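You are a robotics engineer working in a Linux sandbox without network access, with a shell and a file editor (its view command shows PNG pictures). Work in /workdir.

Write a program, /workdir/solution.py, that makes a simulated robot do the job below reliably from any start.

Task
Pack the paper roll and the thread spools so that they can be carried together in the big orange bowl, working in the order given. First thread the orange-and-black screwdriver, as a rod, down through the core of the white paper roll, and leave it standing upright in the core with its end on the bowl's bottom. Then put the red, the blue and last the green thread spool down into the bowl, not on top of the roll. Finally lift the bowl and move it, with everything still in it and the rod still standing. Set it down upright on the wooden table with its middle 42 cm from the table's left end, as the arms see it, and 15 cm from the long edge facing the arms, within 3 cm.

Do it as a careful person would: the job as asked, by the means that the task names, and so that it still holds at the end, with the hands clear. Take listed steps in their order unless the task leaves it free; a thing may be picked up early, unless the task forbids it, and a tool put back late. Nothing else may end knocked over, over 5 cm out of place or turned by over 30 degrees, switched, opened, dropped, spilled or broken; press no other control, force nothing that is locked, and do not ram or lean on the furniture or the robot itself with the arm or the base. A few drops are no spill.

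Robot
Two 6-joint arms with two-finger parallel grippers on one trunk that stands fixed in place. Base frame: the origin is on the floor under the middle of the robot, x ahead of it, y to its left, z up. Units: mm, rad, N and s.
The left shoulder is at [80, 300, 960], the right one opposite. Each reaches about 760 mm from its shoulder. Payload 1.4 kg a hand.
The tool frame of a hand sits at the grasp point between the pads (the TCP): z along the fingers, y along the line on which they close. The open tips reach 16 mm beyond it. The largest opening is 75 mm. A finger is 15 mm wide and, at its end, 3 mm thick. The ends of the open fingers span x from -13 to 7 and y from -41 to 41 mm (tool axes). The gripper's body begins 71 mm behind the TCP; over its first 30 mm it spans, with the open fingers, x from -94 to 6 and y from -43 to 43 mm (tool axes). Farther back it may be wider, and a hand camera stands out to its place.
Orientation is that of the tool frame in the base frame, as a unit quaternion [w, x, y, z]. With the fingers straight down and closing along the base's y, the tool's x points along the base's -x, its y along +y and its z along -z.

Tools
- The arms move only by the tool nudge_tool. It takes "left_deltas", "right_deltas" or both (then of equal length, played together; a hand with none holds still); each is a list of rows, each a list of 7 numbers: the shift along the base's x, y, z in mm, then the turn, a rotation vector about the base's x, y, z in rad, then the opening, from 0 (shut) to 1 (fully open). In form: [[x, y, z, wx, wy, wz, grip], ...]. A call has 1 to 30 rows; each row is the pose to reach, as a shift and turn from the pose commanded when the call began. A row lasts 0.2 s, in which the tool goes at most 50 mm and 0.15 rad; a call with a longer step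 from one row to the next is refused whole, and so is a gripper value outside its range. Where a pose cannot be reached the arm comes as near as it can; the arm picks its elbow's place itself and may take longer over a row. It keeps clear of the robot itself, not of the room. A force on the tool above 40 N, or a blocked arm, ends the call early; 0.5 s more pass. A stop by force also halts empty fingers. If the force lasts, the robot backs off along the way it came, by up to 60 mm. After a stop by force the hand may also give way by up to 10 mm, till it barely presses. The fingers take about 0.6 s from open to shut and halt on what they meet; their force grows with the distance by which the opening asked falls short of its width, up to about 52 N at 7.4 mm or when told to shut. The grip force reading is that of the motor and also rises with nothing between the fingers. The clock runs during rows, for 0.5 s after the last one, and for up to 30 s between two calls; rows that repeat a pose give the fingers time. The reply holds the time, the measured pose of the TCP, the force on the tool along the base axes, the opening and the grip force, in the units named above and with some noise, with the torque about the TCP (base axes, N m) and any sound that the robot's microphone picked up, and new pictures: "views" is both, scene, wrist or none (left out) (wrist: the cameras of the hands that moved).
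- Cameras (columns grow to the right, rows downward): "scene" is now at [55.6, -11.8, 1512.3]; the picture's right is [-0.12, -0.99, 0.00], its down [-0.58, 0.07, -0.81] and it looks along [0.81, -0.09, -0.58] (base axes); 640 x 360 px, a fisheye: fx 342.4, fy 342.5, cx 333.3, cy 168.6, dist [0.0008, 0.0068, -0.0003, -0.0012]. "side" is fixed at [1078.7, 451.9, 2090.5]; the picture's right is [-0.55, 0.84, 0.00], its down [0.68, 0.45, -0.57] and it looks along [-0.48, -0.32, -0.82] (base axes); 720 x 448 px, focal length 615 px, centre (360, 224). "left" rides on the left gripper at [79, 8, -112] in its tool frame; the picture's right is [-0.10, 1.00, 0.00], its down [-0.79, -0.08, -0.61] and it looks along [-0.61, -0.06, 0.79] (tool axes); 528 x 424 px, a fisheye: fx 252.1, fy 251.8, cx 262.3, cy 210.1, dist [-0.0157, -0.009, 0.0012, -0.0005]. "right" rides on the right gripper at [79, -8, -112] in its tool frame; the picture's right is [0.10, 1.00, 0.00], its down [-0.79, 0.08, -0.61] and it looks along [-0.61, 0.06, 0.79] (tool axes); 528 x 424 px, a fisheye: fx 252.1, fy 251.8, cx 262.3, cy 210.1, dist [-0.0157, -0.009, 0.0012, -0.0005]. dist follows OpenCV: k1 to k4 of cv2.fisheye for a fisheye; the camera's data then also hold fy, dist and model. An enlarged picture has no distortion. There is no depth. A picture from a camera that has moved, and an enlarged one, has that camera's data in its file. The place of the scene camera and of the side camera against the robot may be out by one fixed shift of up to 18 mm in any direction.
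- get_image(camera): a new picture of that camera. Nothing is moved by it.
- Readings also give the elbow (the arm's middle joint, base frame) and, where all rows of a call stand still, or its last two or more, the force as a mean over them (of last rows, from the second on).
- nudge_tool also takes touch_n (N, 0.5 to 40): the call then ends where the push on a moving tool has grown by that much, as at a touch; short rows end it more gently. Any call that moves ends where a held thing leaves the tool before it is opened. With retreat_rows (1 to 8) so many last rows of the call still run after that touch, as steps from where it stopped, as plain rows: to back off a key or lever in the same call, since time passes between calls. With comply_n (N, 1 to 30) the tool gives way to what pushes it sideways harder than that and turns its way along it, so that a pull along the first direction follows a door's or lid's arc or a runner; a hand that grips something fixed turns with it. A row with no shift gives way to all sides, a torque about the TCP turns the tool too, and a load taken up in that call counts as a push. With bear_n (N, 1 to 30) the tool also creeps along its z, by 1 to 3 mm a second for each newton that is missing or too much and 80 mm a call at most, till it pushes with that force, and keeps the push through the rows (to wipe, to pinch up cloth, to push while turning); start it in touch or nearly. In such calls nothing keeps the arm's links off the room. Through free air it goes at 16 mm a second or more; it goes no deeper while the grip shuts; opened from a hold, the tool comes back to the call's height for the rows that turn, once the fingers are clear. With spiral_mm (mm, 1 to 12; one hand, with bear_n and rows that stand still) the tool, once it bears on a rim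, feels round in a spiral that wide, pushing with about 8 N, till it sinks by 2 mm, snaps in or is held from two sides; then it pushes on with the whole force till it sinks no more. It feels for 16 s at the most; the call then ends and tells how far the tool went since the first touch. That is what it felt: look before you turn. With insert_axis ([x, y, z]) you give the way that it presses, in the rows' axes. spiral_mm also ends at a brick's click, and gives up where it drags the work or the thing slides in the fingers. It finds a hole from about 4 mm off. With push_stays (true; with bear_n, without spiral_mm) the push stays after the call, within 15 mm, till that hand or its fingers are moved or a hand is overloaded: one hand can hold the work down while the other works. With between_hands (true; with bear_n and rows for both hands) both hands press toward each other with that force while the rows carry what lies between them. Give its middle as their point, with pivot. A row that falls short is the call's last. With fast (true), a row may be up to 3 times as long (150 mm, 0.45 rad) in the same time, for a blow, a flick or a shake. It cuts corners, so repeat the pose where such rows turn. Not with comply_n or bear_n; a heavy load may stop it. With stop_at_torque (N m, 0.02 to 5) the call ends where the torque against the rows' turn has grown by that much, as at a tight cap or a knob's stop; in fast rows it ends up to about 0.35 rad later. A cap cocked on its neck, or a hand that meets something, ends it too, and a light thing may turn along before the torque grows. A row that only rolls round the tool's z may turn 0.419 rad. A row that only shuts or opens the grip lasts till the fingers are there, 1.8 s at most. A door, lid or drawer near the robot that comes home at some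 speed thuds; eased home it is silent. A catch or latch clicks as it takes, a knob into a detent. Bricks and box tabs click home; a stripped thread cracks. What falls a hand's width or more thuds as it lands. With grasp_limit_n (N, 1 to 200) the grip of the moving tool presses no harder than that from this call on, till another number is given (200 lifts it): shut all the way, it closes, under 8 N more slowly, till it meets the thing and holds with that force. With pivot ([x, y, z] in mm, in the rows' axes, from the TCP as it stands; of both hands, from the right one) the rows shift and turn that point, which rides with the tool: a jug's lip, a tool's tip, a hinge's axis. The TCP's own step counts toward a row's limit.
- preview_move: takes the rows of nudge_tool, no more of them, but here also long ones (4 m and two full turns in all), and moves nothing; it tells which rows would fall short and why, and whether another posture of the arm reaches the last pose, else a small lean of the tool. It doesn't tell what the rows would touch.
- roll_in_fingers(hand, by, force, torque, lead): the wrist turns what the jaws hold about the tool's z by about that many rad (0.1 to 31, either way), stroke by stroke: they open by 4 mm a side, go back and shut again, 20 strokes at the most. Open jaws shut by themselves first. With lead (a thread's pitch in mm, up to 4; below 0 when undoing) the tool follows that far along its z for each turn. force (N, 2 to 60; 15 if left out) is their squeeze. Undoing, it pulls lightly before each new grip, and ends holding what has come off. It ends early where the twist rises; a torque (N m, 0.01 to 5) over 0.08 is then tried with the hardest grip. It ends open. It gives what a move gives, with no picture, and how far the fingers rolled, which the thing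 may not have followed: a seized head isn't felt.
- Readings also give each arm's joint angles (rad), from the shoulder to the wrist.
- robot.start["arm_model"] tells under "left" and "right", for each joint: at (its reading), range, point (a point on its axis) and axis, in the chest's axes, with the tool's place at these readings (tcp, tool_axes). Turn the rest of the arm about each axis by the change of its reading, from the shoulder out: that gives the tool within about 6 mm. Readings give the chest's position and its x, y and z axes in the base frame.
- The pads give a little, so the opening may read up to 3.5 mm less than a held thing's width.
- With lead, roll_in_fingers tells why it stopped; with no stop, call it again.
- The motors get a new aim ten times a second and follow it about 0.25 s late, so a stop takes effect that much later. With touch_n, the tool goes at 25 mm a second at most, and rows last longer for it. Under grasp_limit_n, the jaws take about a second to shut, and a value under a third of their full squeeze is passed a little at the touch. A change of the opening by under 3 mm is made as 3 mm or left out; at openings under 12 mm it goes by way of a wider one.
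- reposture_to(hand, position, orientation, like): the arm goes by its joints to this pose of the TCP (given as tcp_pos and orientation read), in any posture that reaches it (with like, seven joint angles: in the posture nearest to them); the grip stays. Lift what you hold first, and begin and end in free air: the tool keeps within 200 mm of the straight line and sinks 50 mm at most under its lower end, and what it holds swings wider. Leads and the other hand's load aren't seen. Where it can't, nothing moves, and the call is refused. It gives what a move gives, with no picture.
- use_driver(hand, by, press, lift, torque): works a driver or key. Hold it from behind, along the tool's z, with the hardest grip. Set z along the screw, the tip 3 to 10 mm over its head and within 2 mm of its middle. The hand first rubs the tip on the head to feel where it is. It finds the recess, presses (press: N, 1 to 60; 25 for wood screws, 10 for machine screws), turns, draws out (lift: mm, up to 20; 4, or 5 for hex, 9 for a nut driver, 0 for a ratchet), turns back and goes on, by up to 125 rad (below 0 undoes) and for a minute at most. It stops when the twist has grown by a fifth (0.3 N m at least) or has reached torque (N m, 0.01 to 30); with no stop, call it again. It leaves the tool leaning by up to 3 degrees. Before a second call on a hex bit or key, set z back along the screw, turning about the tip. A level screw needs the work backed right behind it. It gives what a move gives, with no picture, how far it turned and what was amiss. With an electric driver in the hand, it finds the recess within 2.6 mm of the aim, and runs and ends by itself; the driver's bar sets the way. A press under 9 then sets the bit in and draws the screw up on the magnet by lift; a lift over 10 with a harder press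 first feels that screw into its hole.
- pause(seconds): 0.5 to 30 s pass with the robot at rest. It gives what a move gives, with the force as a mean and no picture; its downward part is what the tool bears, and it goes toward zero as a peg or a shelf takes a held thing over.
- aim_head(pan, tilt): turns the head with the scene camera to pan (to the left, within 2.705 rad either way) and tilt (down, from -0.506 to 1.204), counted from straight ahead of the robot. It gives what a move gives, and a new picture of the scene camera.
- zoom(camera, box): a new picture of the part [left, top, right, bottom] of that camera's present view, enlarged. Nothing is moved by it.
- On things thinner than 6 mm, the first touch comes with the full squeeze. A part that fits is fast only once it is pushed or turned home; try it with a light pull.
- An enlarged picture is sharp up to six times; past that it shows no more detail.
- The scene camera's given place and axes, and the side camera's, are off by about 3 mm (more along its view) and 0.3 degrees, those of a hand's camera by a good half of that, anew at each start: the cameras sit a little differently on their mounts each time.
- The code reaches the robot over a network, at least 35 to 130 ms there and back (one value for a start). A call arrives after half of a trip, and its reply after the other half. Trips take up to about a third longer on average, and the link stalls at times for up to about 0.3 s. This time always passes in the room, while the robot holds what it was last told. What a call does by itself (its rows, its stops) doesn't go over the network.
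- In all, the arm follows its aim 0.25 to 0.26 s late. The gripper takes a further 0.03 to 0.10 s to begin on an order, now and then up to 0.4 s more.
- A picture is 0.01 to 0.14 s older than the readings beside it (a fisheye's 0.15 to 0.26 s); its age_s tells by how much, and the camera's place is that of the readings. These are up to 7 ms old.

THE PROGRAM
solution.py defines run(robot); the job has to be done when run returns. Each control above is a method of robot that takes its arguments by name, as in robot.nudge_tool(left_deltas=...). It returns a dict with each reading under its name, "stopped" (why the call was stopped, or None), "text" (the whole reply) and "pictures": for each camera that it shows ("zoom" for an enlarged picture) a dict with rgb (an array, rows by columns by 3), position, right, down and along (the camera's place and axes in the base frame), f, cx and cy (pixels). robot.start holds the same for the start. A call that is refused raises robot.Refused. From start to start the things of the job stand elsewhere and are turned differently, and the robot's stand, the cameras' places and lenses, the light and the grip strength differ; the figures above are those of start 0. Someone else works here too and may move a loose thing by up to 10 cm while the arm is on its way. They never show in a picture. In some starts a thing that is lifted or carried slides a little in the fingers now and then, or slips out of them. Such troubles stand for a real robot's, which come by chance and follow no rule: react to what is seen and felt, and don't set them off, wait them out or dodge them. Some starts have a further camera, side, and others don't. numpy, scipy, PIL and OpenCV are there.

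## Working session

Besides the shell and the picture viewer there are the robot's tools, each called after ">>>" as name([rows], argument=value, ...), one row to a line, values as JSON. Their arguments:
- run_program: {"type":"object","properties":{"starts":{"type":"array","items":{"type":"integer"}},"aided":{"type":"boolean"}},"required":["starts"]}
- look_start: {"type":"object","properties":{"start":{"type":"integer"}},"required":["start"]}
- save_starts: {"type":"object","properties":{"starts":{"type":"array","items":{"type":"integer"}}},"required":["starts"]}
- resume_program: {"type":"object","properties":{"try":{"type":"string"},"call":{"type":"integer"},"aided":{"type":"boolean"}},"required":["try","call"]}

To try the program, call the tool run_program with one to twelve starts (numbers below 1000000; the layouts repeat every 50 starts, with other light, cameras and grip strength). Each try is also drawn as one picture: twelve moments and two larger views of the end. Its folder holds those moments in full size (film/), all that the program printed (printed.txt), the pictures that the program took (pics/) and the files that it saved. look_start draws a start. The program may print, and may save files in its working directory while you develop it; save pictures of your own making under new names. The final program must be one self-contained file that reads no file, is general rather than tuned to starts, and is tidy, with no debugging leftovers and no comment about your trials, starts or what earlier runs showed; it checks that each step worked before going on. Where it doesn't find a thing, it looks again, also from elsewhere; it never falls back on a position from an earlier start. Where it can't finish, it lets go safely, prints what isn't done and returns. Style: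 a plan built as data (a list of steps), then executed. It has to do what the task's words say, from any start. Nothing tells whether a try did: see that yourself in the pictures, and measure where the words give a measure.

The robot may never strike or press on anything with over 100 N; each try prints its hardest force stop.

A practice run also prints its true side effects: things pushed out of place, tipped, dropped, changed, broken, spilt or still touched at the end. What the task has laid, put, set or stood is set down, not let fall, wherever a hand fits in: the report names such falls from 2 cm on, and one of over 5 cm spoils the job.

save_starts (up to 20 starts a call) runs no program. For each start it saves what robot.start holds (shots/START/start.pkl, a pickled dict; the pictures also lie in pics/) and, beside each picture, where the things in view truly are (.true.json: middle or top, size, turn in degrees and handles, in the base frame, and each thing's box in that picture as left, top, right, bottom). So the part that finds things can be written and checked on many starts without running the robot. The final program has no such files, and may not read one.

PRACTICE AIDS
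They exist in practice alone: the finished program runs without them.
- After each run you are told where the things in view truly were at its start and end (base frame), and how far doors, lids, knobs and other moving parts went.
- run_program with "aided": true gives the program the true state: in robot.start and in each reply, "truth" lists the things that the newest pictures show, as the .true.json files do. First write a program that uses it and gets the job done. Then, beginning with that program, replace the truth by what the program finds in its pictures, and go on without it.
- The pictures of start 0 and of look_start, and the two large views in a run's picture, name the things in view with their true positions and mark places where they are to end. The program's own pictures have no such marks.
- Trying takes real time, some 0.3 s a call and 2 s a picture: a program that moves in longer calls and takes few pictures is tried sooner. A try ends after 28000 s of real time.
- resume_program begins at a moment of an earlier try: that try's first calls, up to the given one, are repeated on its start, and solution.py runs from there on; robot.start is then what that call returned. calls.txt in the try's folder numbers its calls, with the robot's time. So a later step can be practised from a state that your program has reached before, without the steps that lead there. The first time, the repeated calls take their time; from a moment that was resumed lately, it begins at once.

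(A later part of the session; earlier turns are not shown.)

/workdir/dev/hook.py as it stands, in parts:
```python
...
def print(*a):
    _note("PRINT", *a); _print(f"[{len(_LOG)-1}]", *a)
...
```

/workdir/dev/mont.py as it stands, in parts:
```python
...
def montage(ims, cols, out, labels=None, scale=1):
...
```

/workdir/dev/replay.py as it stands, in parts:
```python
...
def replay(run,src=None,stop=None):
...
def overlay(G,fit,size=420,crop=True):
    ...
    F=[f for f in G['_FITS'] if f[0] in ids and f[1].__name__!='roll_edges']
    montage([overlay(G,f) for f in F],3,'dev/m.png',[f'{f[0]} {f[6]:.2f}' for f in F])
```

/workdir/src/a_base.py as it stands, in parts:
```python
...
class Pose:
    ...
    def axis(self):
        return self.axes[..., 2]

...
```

```bash
cd /workdir && cat > dev/tt.sh <<'EOF'
#!/bin/bash
# tt.sh run from to : compact trace
awk -v a=$2 -v b=$3 '{n=substr($1,2,length($1)-2)+0; if(n>=a&&n<=b)print}' /workdir/runs/$1/trace.txt | grep -v "fit roll_edges" | sed -E 's/ +/ /g; s/\[ /[/g; s/ \]/]/g; s/(thread_rod|pack_spool|carry_bowl|survey)>//; s/>descend>/>desc>/' | cut -c1-${4:-210}
EOF
chmod +x dev/tt.sh; dev/tt.sh 010_start4 0 9; echo; dev/tt.sh 010_start1 178 201;  python3 dev/replay.py runs/010_start4 3 4 5 6
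```

```text
[1] attempt>survey l:9 p[305.3 300. 1022.] F[0.1 0.9 -1.8] w75.0 miss [-0.2 0.3 -3.] 
[2] attempt>survey l:13 p[245.4 533.1 1061.7] F[-2.1 -2.2 -2.5] w75.0 
[3] attempt>survey r:8 p[281.9 -448.1 1025.7] F[-0.7 1.3 -2.9] w75.0 miss [0. 0.7 0.7] 
[4] attempt>survey r:13 p[247. -534.6 1058.1] F[-1.8 2.4 -2.3] w75.0 
[5] attempt>find_bowl>aim_head aim_head 
[5] fit edges 0.15 moved [-48.2 6.1 -8.8] at [621.8 -103.8 891.2]
[5] fit edges 0.10 moved [-42.1 -20.5 -5.7] at [582.9 319.5 894.4]
[6] attempt>find_bowl>aim_head aim_head 
[7] attempt>find_bowl>aim_head aim_head 
[7] fit edges 0.14 moved [-52.6 -8. -3.5] at [622.4 -118. 896.5]
[7] fit edges 0.13 moved [-43.7 -16.9 -5.4] at [586.3 328.1 894.6]
[8] attempt>find_bowl>aim_head aim_head 
[9] attempt>find_bowl>aim_head aim_head 
[9] fit edges 0.12 moved [-51.2 5.8 -7.7] at [618.8 -104.2 892.3]
[9] fit edges 0.13 moved [-45.1 -31.1 -0.1] at [579.9 303.9 899.9]
[9] PRINT find the table and the bowl: the bowl is not to be seen

[178] attempt>take_bowl>descend l:3 p[617.4 4.4 1001.8] F[-0.1 0.9 -0.8] w37.1 r:3 p[616.9 -194.1 1001.7] F[3.6 0.2 1.5] w35.7 miss [0.8 0.9 0.9] [1.2 1.2 6.1] 
[179] attempt>take_bowl>fingers l:2 p[618.8 3. 1003.3] F[6.2 -0.6 1.8] w9.5 r:2 p[617. -192.6 1002.7] F[-1.1 -4.1 0.4] w6.8 
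[180] attempt>move_bowl l:8 p[611.8 5.1 1031.6] F[-4.2 7. -4.9] w9.2 r:8 p[609.3 -190.6 1029.9] F[-7.4 -6. -5.3] w6.1 miss [-6.7 2.1 -7.4] [-8.2 2. -8.2] 
[181] attempt>move_bowl zoom scene 
[182] attempt>move_bowl get_image left 
[183] attempt>move_bowl get_image right 
[183] fit edges 0.70 moved [3.8 2.2 -0.6] at [600.1 -93.6 932.2]
[183] fit edges 0.24 moved [-1.3 0.3 1.1] at [598.8 -93.3 933.3]
[183] fit edges 0.66 moved [-2.2 0.5 1.9] at [597.9 -93.1 934.1]
[184] attempt>move_bowl l:9 p[588.5 68.2 1028.5] F[5.7 0.6 -1.6] w9.2 r:9 p[587.2 -125.8 1030.1] F[1.3 -5.9 -3.3] w5.8 miss [-0.3 -0. -8.7] [1.1 -0.6 -7.3] 
[185] attempt>move_bowl zoom scene 
[186] attempt>move_bowl get_image left 
[187] attempt>move_bowl get_image right 
[187] fit edges 0.72 moved [0.9 -1.5 -1.4] at [574.2 -31.5 931.3]
[187] fit edges 0.27 moved [-0.7 0.2 0.6] at [573.5 -31.4 931.9]
[187] fit edges 0.56 moved [-2.8 0.3 2.3] at [571.4 -31.2 933.6]
[188] attempt>move_bowl l:9 p[569. 131.6 1040.1] F[5.7 2. -0.4] w9.2 r:9 p[565.8 -61. 1045.1] F[-6. -9.9 -5.] w5.8 miss [-0.2 -1.8 3.5] [-1.7 -2.1 7.4] 
[189] attempt>move_bowl zoom scene 
[190] attempt>move_bowl get_image left 
[191] attempt>move_bowl get_image right 
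[191] fit edges 0.72 moved [2.2 -0.4 -0.9] at [554.9 30.3 945.7]
[191] fit edges 0.28 moved [-0.2 0. 0.2] at [554.7 30.3 945.9]
[191] fit edges 0.62 moved [-0.9 -0.1 1.] at [554. 30.2 946.7]
[192] attempt>put_bowl_down>descend l:10 p[567.4 137.5 1013.] F[4.8 1.9 -1.7] w9.2 r:10 p[564.4 -55.1 1015.6] F[5.9 -3.1 2.5] w5.8 miss [-1. 2.5 -3.4] [-0.2 2.3 -1.6] 
[193] attempt>put_bowl_down>descend l:4 p[567.9 136.4 1008.4] F[3.8 4.3 -0.8] w9.2 r:4 p[565.6 -55.4 1011.2] F[6.4 -1.2 1.6] w5.8 miss [-0.6 1.4 1.] [1. 2. 2.9] 
[194] attempt>put_bowl_down>descend l:4 p[570. 135.3 1002.6] F[4.2 3.8 0.] w8.8 r:4 p[567.3 -56.9 1005.8] F[6.1 -2.3 2.1] w5.8 miss [1.6 0.3 1.] [2.9 0.6 3.2] 
[195] attempt>put_bowl_down>descend l:4 p[570.2 135.2 1002.3] F[2.7 3.7 0.1] w8.8 r:4 p[567.6 -56.8 1004.3] F[-0.1 -3.5 1.8] w5.8 miss [1.8 0.2 5.7] [3.2 0.7 6.7] 
[196] attempt>put_bowl_down>release>fingers l:2 p[570. 130.8 1003.5] F[0.4 0.3 -2.3] w36.0 r:2 p[571.1 -61.8 1006.1] F[0.3 -0.3 0.6] w36.0 
[197] attempt>put_bowl_down>release l:9 p[572.2 141. 1070.1] F[0.3 -1. -3.] w36.0 r:9 p[566.9 -72.2 1061.9] F[-11.7 -4.4 -7.] w36.0 miss [3.2 0.4 7.] [-4.8 -2. -3.5] 
[198] attempt>look_around>park>travel l:25 p[247.7 536.8 1065.4] F[0.7 1.2 1.1] w36.0 
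[199] attempt>look_around>park>travel r:28 p[250. -534.9 1055.2] F[2.5 -2. 2.5] w36.0 
[200] attempt>look_around>find_bowl>bowl_near zoom scene 
[200] fit edges 0.61 moved [10.5 4.7 -0.] at [567.9 39.1 904.4]
[200] fit edges 0.65 moved [0.1 0.4 -0.] at [568. 39.5 904.4]
[201] attempt>look_around>rod_stands zoom scene 
[201] fit handle_edges 0.63 moved [0. -3.3 -0.1] at [586.6 47.3 1069.8]
[201] fit handle_edges 0.24 moved [-2.9 -3.3 -0.3] at [592.3 53.7 1065.7]
[201] fit handle_edges 0.20 moved [-1.6 4.7 -0.1] at [568. 43. 1071.4]
[201] PRINT carry the bowl to its place: the bowl is not at its place
```

View /workdir/dev/m.png

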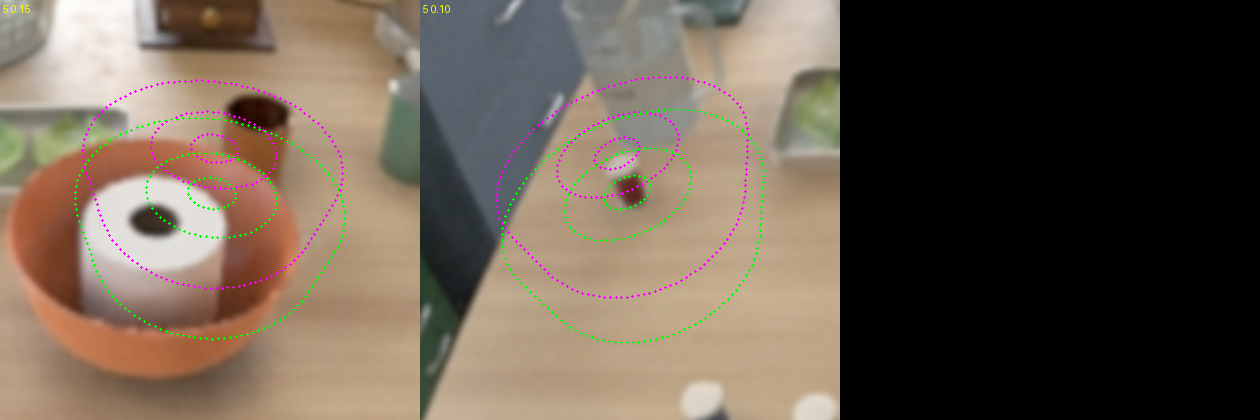

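```bash
cd /workdir && dev/tt.sh 010_start3 152 188 170 | grep -v caps_edges; echo; dev/tt.sh 010_start3 200 260 200 | grep -v "caps_edges\|zoom scene\|get_image\|handle"
```

```text
[152] attempt>take>fingers l:2 p[398.3 343.4 937.7] F[0.6 0.7 2.2] w28.9 
[153] attempt>take l:6 p[397.2 343.8 994.5] F[0.4 0.5 -1.4] w28.5 miss [-1. 0.5 -3.2] 
[154] attempt>put_in_gap>travel l:18 p[450.1 -11.2 1066.4] F[-5.2 4.2 -4.7] w28.5 
[155] attempt>put_in_gap>sight_bowl get_image left 
[155] fit edges 0.85 moved [-1.5 -0.4 0.6] at [506.1 -82.6 903.2]
[156] attempt>put_in_gap zoom left 
[156] fit spool_edges 0.89 moved [0.2 -1.2 -0.9] at [456.5 -22.3 1056.7]
[157] attempt>put_in_gap>descend l:6 p[450.1 -12.1 1038.3] F[0.7 -1. 1.7] w28.5 miss [0.8 -0.3 -0.8] 
[158] attempt>put_in_gap>descend l:4 p[448.5 -11.6 1015.3] F[-3.4 3.2 -2.2] w28.5 miss [-1.2 0.5 -3.6] 
[159] attempt>put_in_gap>descend l:3 p[450.8 -13.5 1010.9] F[4.8 -2.7 4.6] w28.5 miss [1. -1.4 8.8] 
[160] attempt>put_in_gap>descend l:5 p[453. -18.3 1003.9] F[2. -1.8 6.5] w28.5 miss [0.8 -3.5 14.5] 
[161] attempt>put_in_gap>descend l:3 p[452.6 -18.7 1005.2] F[-5.7 4.3 -1.5] w28.5 miss [-0.4 -0.4 -8.1] 
[161] PRINT put the green spool into the bowl: something is in the way
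[162] attempt>recover l:6 p[451.6 -15. 1034.3] F[-4. 2.2 -2.1] w28.5 miss [-1. 3.6 -10.9] 
[163] attempt>recover l:6 p[452.2 -16.1 1065.7] F[5.5 -4.3 3.3] w28.5 miss [0.5 -0.7 -7.5] 
[164] attempt>stand_aside>travel l:17 p[399.2 345.7 1082.2] F[3.5 0.4 2.2] w28.5 
[165] attempt>stand_aside>look_around>find_bowl>bowl_near zoom scene 
[165] fit edges 0.55 moved [2.8 -2.3 -0.] at [509. -84.9 903.2]
[165] fit edges 0.55 moved [-0. -0. -0.] at [509. -84.9 903.2]
[166] attempt>stand_aside>look_around>rod_stands zoom scene 
[166] fit handle_edges 0.56 moved [-3.3 1.3 -0.3] at [539.1 -83.1 1064.3]
[166] fit handle_edges 0.54 moved [2.3 2.1 0.1] at [534. -82.3 1068.7]
[166] fit handle_edges 0.22 moved [1.7 4.4 0.1] at [512.4 -80. 1070.2]
[167] attempt>put_in_gap>travel l:17 p[448.1 -14.3 1064.6] F[-3.8 3.9 -3.1] w28.5 
[168] attempt>put_in_gap>sight_bowl get_image left 
[168] fit edges 0.80 moved [-0.7 0. 0.7] at [508.8 -84.9 903.5]
[169] attempt>put_in_gap zoom left 
[169] fit spool_edges 0.92 moved [-0.1 -0.3 -0.] at [454.6 -26. 1054.3]
[170] attempt>put_in_gap>descend l:5 p[452.3 -13.9 1043.1] F[-7.1 4.6 -4.3] w28.5 miss [0. -0.4 3.9] 
[171] attempt>put_in_gap>descend l:5 p[453.9 -14.9 1015.7] F[-0.1 -0.7 1.5] w28.5 miss [1.2 -1.1 -3.2] 
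[172] attempt>put_in_gap>descend l:4 p[453.2 -15.6 1005.5] F[4.9 -3.8 4.6] w28.5 miss [0.5 -1.8 3.6] 
[173] attempt>put_in_gap>descend l:4 p[454.4 -17.8 998.2] F[1.4 -1.6 3.7] w28.5 miss [-0.1 -1.9 9.] 
[174] attempt>put_in_gap>descend l:2 p[454.1 -17.9 998.] F[-6. 3.8 -2.5] w28.5 miss [-0.3 -0.1 -5.6] 
[174] PRINT put the green spool into the bowl: something is in the way
[175] attempt>recover l:6 p[454. -15.4 1026.3] F[-1.2 0.2 -0.9] w28.5 miss [-0.2 2.3 -11.6] 
[176] attempt>recover l:6 p[453.5 -14. 1065.5] F[2.6 -1.9 0.6] w28.5 miss [-0.6 1.6 0.1] 
[177] attempt>stand_aside>travel l:17 p[399.9 342. 1080.3] F[4.3 0.6 2.5] w28.5 
[178] attempt>stand_aside>look_around>find_bowl>bowl_near zoom scene 
[178] fit edges 0.53 moved [3.1 0.1 0.] at [512.1 -84.8 903.2]
[178] fit edges 0.54 moved [-0. 0. 0.] at [512.1 -84.8 903.2]
[179] attempt>stand_aside>look_around>rod_stands zoom scene 
[179] fit handle_edges 0.39 moved [-2.6 -0.2 -0.3] at [542.9 -84.5 1064.3]
[179] fit handle_edges 0.48 moved [2.9 -0.1 0.2] at [537.8 -84.4 1068.8]
[179] fit handle_edges 0.20 moved [4.2 2.4 0.3] at [518. -81.9 1070.4]
[180] attempt>put_in_gap>travel l:17 p[450.5 -13.4 1066.6] F[-0.7 0.6 0.3] w28.5 
[181] attempt>put_in_gap>sight_bowl get_image left 
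[181] fit edges 0.78 moved [-0.4 -0.1 0.3] at [512.1 -84.9 903.3]
[182] attempt>put_in_gap zoom left 
[182] fit spool_edges 0.91 moved [0.3 -0.2 -0.3] at [457.8 -25.3 1056.3]
[183] attempt>put_in_gap>descend l:6 p[455.7 -13.8 1040.7] F[-9.4 4.9 -5.3] w28.5 miss [0.8 -0.7 1.2] 
[184] attempt>put_in_gap>descend l:5 p[455.4 -14. 1019.9] F[-4.5 3.1 -2.7] w28.5 miss [-0.3 -0.3 0.5] 
[185] attempt>put_in_gap>descend l:4 p[455.9 -13.8 1002.] F[-5.5 2.4 -2.4] w28.5 miss [-0.2 0.3 -1.2] 
[186] attempt>put_in_gap>descend l:3 p[459.2 -17.9 996.6] F[4.3 -3.7 5.4] w28.5 miss [1.2 -1.7 6.2] 
[187] attempt>put_in_gap>descend l:4 p[461.4 -19.9 985.2] F[-2.3 1.6 -0.7] w28.5 miss [1.7 -1.8 3.3] 
[188] attempt>put_in_gap>fingers l:2 p[460.4 -19.4 984.] F[-2.7 2.3 -0.1] w36.5 

[200] fit edges 0.54 moved [-1.7 1.7 0.4] at [515. -88.9 903.3]
[201] fit edges 0.67 moved [-1.6 0.4 0.8] at [515.1 -88.9 903.3]
[202] attempt>take_bowl>descend l:4 p[535.2 22.7 1021.8] F[3.1 -1.4 2.3] w36.5 r:4 p[490.8 -191.2 1025.] F[3.6 0.6 2.1] w35.7 miss [0.3 -0.4 4.5] [1.5 0.6 -0.8] 
[203] attempt>take_bowl>descend l:5 p[534.2 21.2 991.4] F[9.3 -5.5 3.6] w36.5 r:5 p[490.5 -190.3 1005.1] F[4.4 0.8 2.2] w35.7 miss [-0.2 0.5 -8.3] [0.7 -0.9 -2.9] 
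[204] attempt>take_bowl>descend l:3 p[534.4 19.3 983.5] F[6.7 -2.8 2.5] w36.5 r:3 p[490.5 -186.8 995.4] F[4.2 1.3 1.4] w35.7 miss [0.3 0.5 -2.2] [0.3 0.6 1.3] 
[205] attempt>take_bowl>descend l:3 p[533.4 16.7 979.4] F[6.1 -2.9 2.2] w36.5 r:3 p[490.5 -186.2 984.5] F[4.3 0.6 0.1] w35.7 miss [-0.5 -1.1 1.6] [0.1 0.1 -1.7] 
[206] attempt>take_bowl>fingers l:2 p[535.7 20. 977.3] F[8.7 0.4 1.3] w7.6 r:2 p[489. -179.7 988.3] F[0.7 -1.6 -0.9] w4.9 
[207] attempt>move_bowl l:8 p[527. 20. 1002.4] F[-5.8 5.7 -5.8] w5.3 r:8 p[483.3 -186.6 1010.8] F[-2.2 -2.3 -4.5] w4.2 miss [-8.5 -0.3 -11.4] [-5.8 -6.9 -13.3] 
[210] fit edges 0.68 moved [0.8 17.8 -9.3] at [505.7 -73.7 913.3]
[210] fit edges 0.72 moved [-0.5 -0.1 0.6] at [505.3 -73.9 913.9]
[210] fit edges 0.66 moved [0.1 0.2 0.1] at [505.3 -73.7 914.]
[211] attempt>move_bowl l:9 p[529.5 15.5 1031.6] F[-6.2 5.1 -2.5] w5.3 r:9 p[484.9 -190.5 1050.6] F[-5.5 -3.2 -7.9] w4.2 miss [2.3 -4.4 18.] [1.6 -3.9 -0.9] 
[214] fit edges 0.69 moved [3.9 -2.8 -3.3] at [512.7 -83.7 945.5]
[214] fit edges 0.69 moved [-1.6 0.1 1.6] at [511.1 -83.6 947.1]
[214] fit edges 0.37 moved [-0. 0.2 0.2] at [511.1 -83.4 947.2]
[215] attempt>move_bowl l:10 p[527.6 87.2 1015.6] F[5.6 0.2 3.8] w5.7 r:10 p[484.2 -115.9 1047.3] F[-5.3 -5.3 -8.6] w4.2 miss [1. -6.8 1.5] [1.6 -6.6 -5.1] 
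[218] fit edges 0.61 moved [2.7 -1.4 -2.9] at [512.2 -14.8 934.6]
[218] fit edges 0.71 moved [-0.9 -0.2 1.1] at [511.2 -15. 935.6]
[218] fit edges 0.14 moved [0.1 -0. 0.1] at [511.3 -15. 935.7]
[218] PRINT carry the bowl to its place: the right arm can't reach there
[219] attempt>recover>put_bowl_down>descend l:8 p[528.3 87.4 997.] F[3.6 0.1 2.8] w5.7 r:8 p[484.5 -115.7 1031.] F[12.9 4.1 2.8] w4.2 miss [0.6 0.3 2.8] [0.3 0.2 -4.7] 
[220] attempt>recover>put_bowl_down>descend l:5 p[529.2 86.2 989.1] F[1.7 2.2 3.4] w5.7 r:5 p[483.4 -116.2 1024.2] F[7. 1.3 -2.3] w4.2 miss [1.4 -0.9 4.] [-0.8 -0.3 -2.6] 
[221] attempt>recover>put_bowl_down>descend l:4 p[529. 85.9 982.8] F[-0.4 2.5 4.1] w5.7 r:4 p[482.9 -116.3 1018.9] F[8.2 1.3 -2.4] w4.2 miss [1.3 -1.3 3.6] [-1.3 -0.4 -1.9] 
[222] attempt>recover>put_bowl_down>descend l:4 p[530.4 85.1 978.] F[-1. 2.7 2.7] w6.1 r:4 p[482.7 -116.8 1017.8] F[6.7 1. -1.2] w3.8 miss [2.6 -2. 3.9] [-1.5 -0.9 2.] 
[223] attempt>recover>put_bowl_down>release>fingers l:2 p[530.7 94.5 971.4] F[-2.5 1. 1.1] w36.1 r:2 p[488.7 -108.8 1037.8] F[3.4 0.8 0.9] w35.7 
[224] attempt>recover>put_bowl_down>release l:9 p[528.2 104.9 1021.2] F[-5.6 0.8 -2.9] w36.1 r:9 p[487.5 -112. 1105.1] F[-6.4 -2.3 -6.] w35.7 miss [-3.8 2. -9.9] [0.4 5.2 7.8] 
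[225] attempt>look_around>park>travel l:25 p[246.6 535.7 1057.2] F[2.8 2.3 2.2] w36.1 
[226] attempt>look_around>park>travel r:24 p[246.7 -535.5 1056.9] F[4.1 -2.4 3.5] w35.7 
[227] fit edges 0.57 moved [-0.7 -3.6 -0.] at [511.7 -20.7 903.2]
[227] fit edges 0.57 moved [0. 0. 0.] at [511.7 -20.7 903.2]
[229] attempt>take_bowl>travel l:25 p[516. 93. 1042.9] F[-2.3 0.9 -1.] w36.1 
[230] attempt>take_bowl>travel r:23 p[496.5 -127.3 1046.2] F[-5.7 -3.1 -3.1] w35.7 
[231] fit edges 0.73 moved [-1.6 1.3 -0.7] at [511.6 -20.7 903.3]
[232] fit edges 0.82 moved [0.4 1.3 0.4] at [511.5 -20.7 903.]
[233] attempt>take_bowl>descend l:5 p[516.8 91.2 1011.] F[6.8 -2.5 3.6] w36.1 r:5 p[499. -123.3 1021.5] F[6.9 2.5 2.9] w35.7 miss [0.2 -1.2 -7.9] [1.5 0.6 -4.4] 
[234] attempt>take_bowl>descend l:4 p[516.3 90. 1001.7] F[5. -0.9 1.6] w36.1 r:4 p[497.3 -121.3 1008.2] F[3.5 0.5 1.] w35.7 miss [-0.1 0. 0.9] [-0.4 0.1 0.1] 
[235] attempt>take_bowl>descend l:4 p[515.8 87.5 987.] F[5.1 -2.2 1.8] w36.1 r:4 p[498.5 -120.5 996.6] F[3.2 0.3 1.5] w35.7 miss [-0.5 -0.6 0.1] [0.7 -1. 2.3] 
[236] attempt>take_bowl>descend l:3 p[517.2 87.1 979.9] F[6.3 -2. 2.8] w36.1 r:3 p[496.5 -117.7 985.5] F[5. 2.1 1.8] w35.7 miss [0.9 0.1 1.] [-1.4 0.6 -0.8] 
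[237] attempt>take_bowl>fingers l:2 p[517.8 85.3 980.5] F[3. 1.8 -0.7] w4.6 r:2 p[498.1 -114.2 986.1] F[3.5 -0.9 -0.3] w4.2 
[238] attempt>move_bowl l:8 p[514.5 85.4 1015.5] F[-0.8 4.2 -3.8] w4.2 r:8 p[494.6 -114.3 1019.5] F[-5.7 -5.6 -6.3] w4.2 miss [-3.1 0.1 -1.2] [-3.6 -0.1 -2.5] 
[241] fit edges 0.64 moved [5. -0.3 -3.6] at [511.9 -20.9 934.3]
[241] fit edges 0.68 moved [-2.3 0.1 2.3] at [509.6 -20.8 936.6]
[241] fit edges 0.30 moved [-0.4 -0. 0.4] at [509.1 -20.8 937.]
[242] attempt>move_bowl l:7 p[513.8 130.7 1013.8] F[4.8 0.7 0.8] w4.2 r:7 p[494.4 -67.4 1022.1] F[-5.2 -6.6 -5.9] w4.2 miss [1. -2.3 -3.3] [1.4 -2.7 -0.8] 
[245] fit edges 0.62 moved [2.8 0.1 -3.6] at [512.1 24.6 933.5]
[245] fit edges 0.70 moved [-2.6 -0.1 2.5] at [509.5 24.5 936.]
[245] fit edges 0.15 moved [-0.2 0.1 0.2] at [509.3 24.6 936.2]
[246] attempt>move_bowl l:7 p[509.9 183. 1016.6] F[6.4 1.9 0.5] w4.2 r:7 p[491.9 -14.1 1026.] F[-6. -7.6 -6.1] w4.2 miss [-1.3 1.3 -1.2] [0.3 0. 1.7] 
[249] fit edges 0.62 moved [2.8 0.7 -2.9] at [509.3 78.6 936.5]
[249] fit edges 0.71 moved [-2.1 -0.7 2.1] at [507.2 77.9 938.6]
[249] fit edges 0.14 moved [-0.1 0. 0.1] at [507.2 78. 938.7]
[250] attempt>put_bowl_down>descend l:8 p[510.2 184.2 995.9] F[7.8 2.1 0.5] w4.2 r:8 p[492.9 -12.4 1004.7] F[5.9 0.3 1.3] w4.2 miss [0.2 1.9 -2.6] [1. 2.4 -0.4] 
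[251] attempt>put_bowl_down>descend l:4 p[510.2 183.2 988.1] F[6.1 3.9 -1.] w4.2 r:4 p[492.2 -13. 995.9] F[4.8 -0.1 1.5] w4.2 miss [0.2 0.8 -1.4] [0.3 1.8 -0.2] 
[252] attempt>put_bowl_down>descend l:3 p[509.8 182.3 983.4] F[3.3 2. -2.1] w4.2 r:3 p[491.7 -14. 991.6] F[2.3 -1.1 0.4] w4.2 miss [-0.3 -0.1 -0.] [-0.2 0.8 1.4] 
[253] attempt>put_bowl_down>descend l:3 p[511. 182.5 981.] F[6.3 2. 0.6] w4.2 r:3 p[492.4 -13.8 988.2] F[4. 0.1 2.1] w4.2 miss [0.9 0.1 2.7] [0.5 1. 3.] 
[254] attempt>put_bowl_down>release>fingers l:2 p[512.1 182.6 980.4] F[5. -0.2 1.4] w36.1 r:2 p[493.9 -22.2 987.7] F[-0.7 -2.1 -0.3] w36.1 
[255] attempt>put_bowl_down>release l:9 p[511.9 190.6 1049.6] F[-5.3 -0.1 -2.9] w36.1 r:9 p[489.7 -29.5 1048.] F[-6.1 -3.6 -4.2] w36.1 miss [-1. -2.3 10.4] [-3.5 1.1 0.9] 
[256] attempt>look_around>park>travel l:21 p[248.5 537.1 1058.6] F[2.3 1.1 2.2] w36.1 
[257] attempt>look_around>park>travel r:28 p[246.3 -533.8 1057.1] F[3.2 -3. 1.2] w36.1 
[258] fit edges 0.55 moved [-2.9 0.5 -0.] at [505.9 78.9 903.2]
[258] fit edges 0.70 moved [-0. 0.3 -0.] at [505.9 79.2 903.2]
[260] PRINT Done.
```

```bash
cd /workdir && python3 - <<'EOF'
import sys; sys.path.insert(0,'dev')
from replay import *
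G,L=replay('runs/010_start3',stop=243)
F=[f for f in G['_FITS'] if f[0] in (210,214,241)]
for f in F: print(f[0],f[5].position.round(),np.degrees(f[5].axis[:2]).round(1))
montage([overlay(G,f,400) for f in F],3,'dev/m.png',[f'{f[0]} {f[6]:.2f}' for f in F])
EOF
```

```text
210 [506. -74. 913.] [ 1.7 -8.6]
210 [505. -74. 914.] [ 1.6 -8.4]
210 [505. -74. 914.] [ 1.5 -8.5]
214 [513. -84. 945.] [-0.1 -5.7]
214 [511. -84. 947.] [-0.1 -5.5]
214 [511. -83. 947.] [-0.2 -5.5]
241 [512. -21. 934.] [ 1.  -0.9]
241 [510. -21. 937.] [ 1.1 -0.8]
241 [509. -21. 937.] [ 1.1 -0.6]
```

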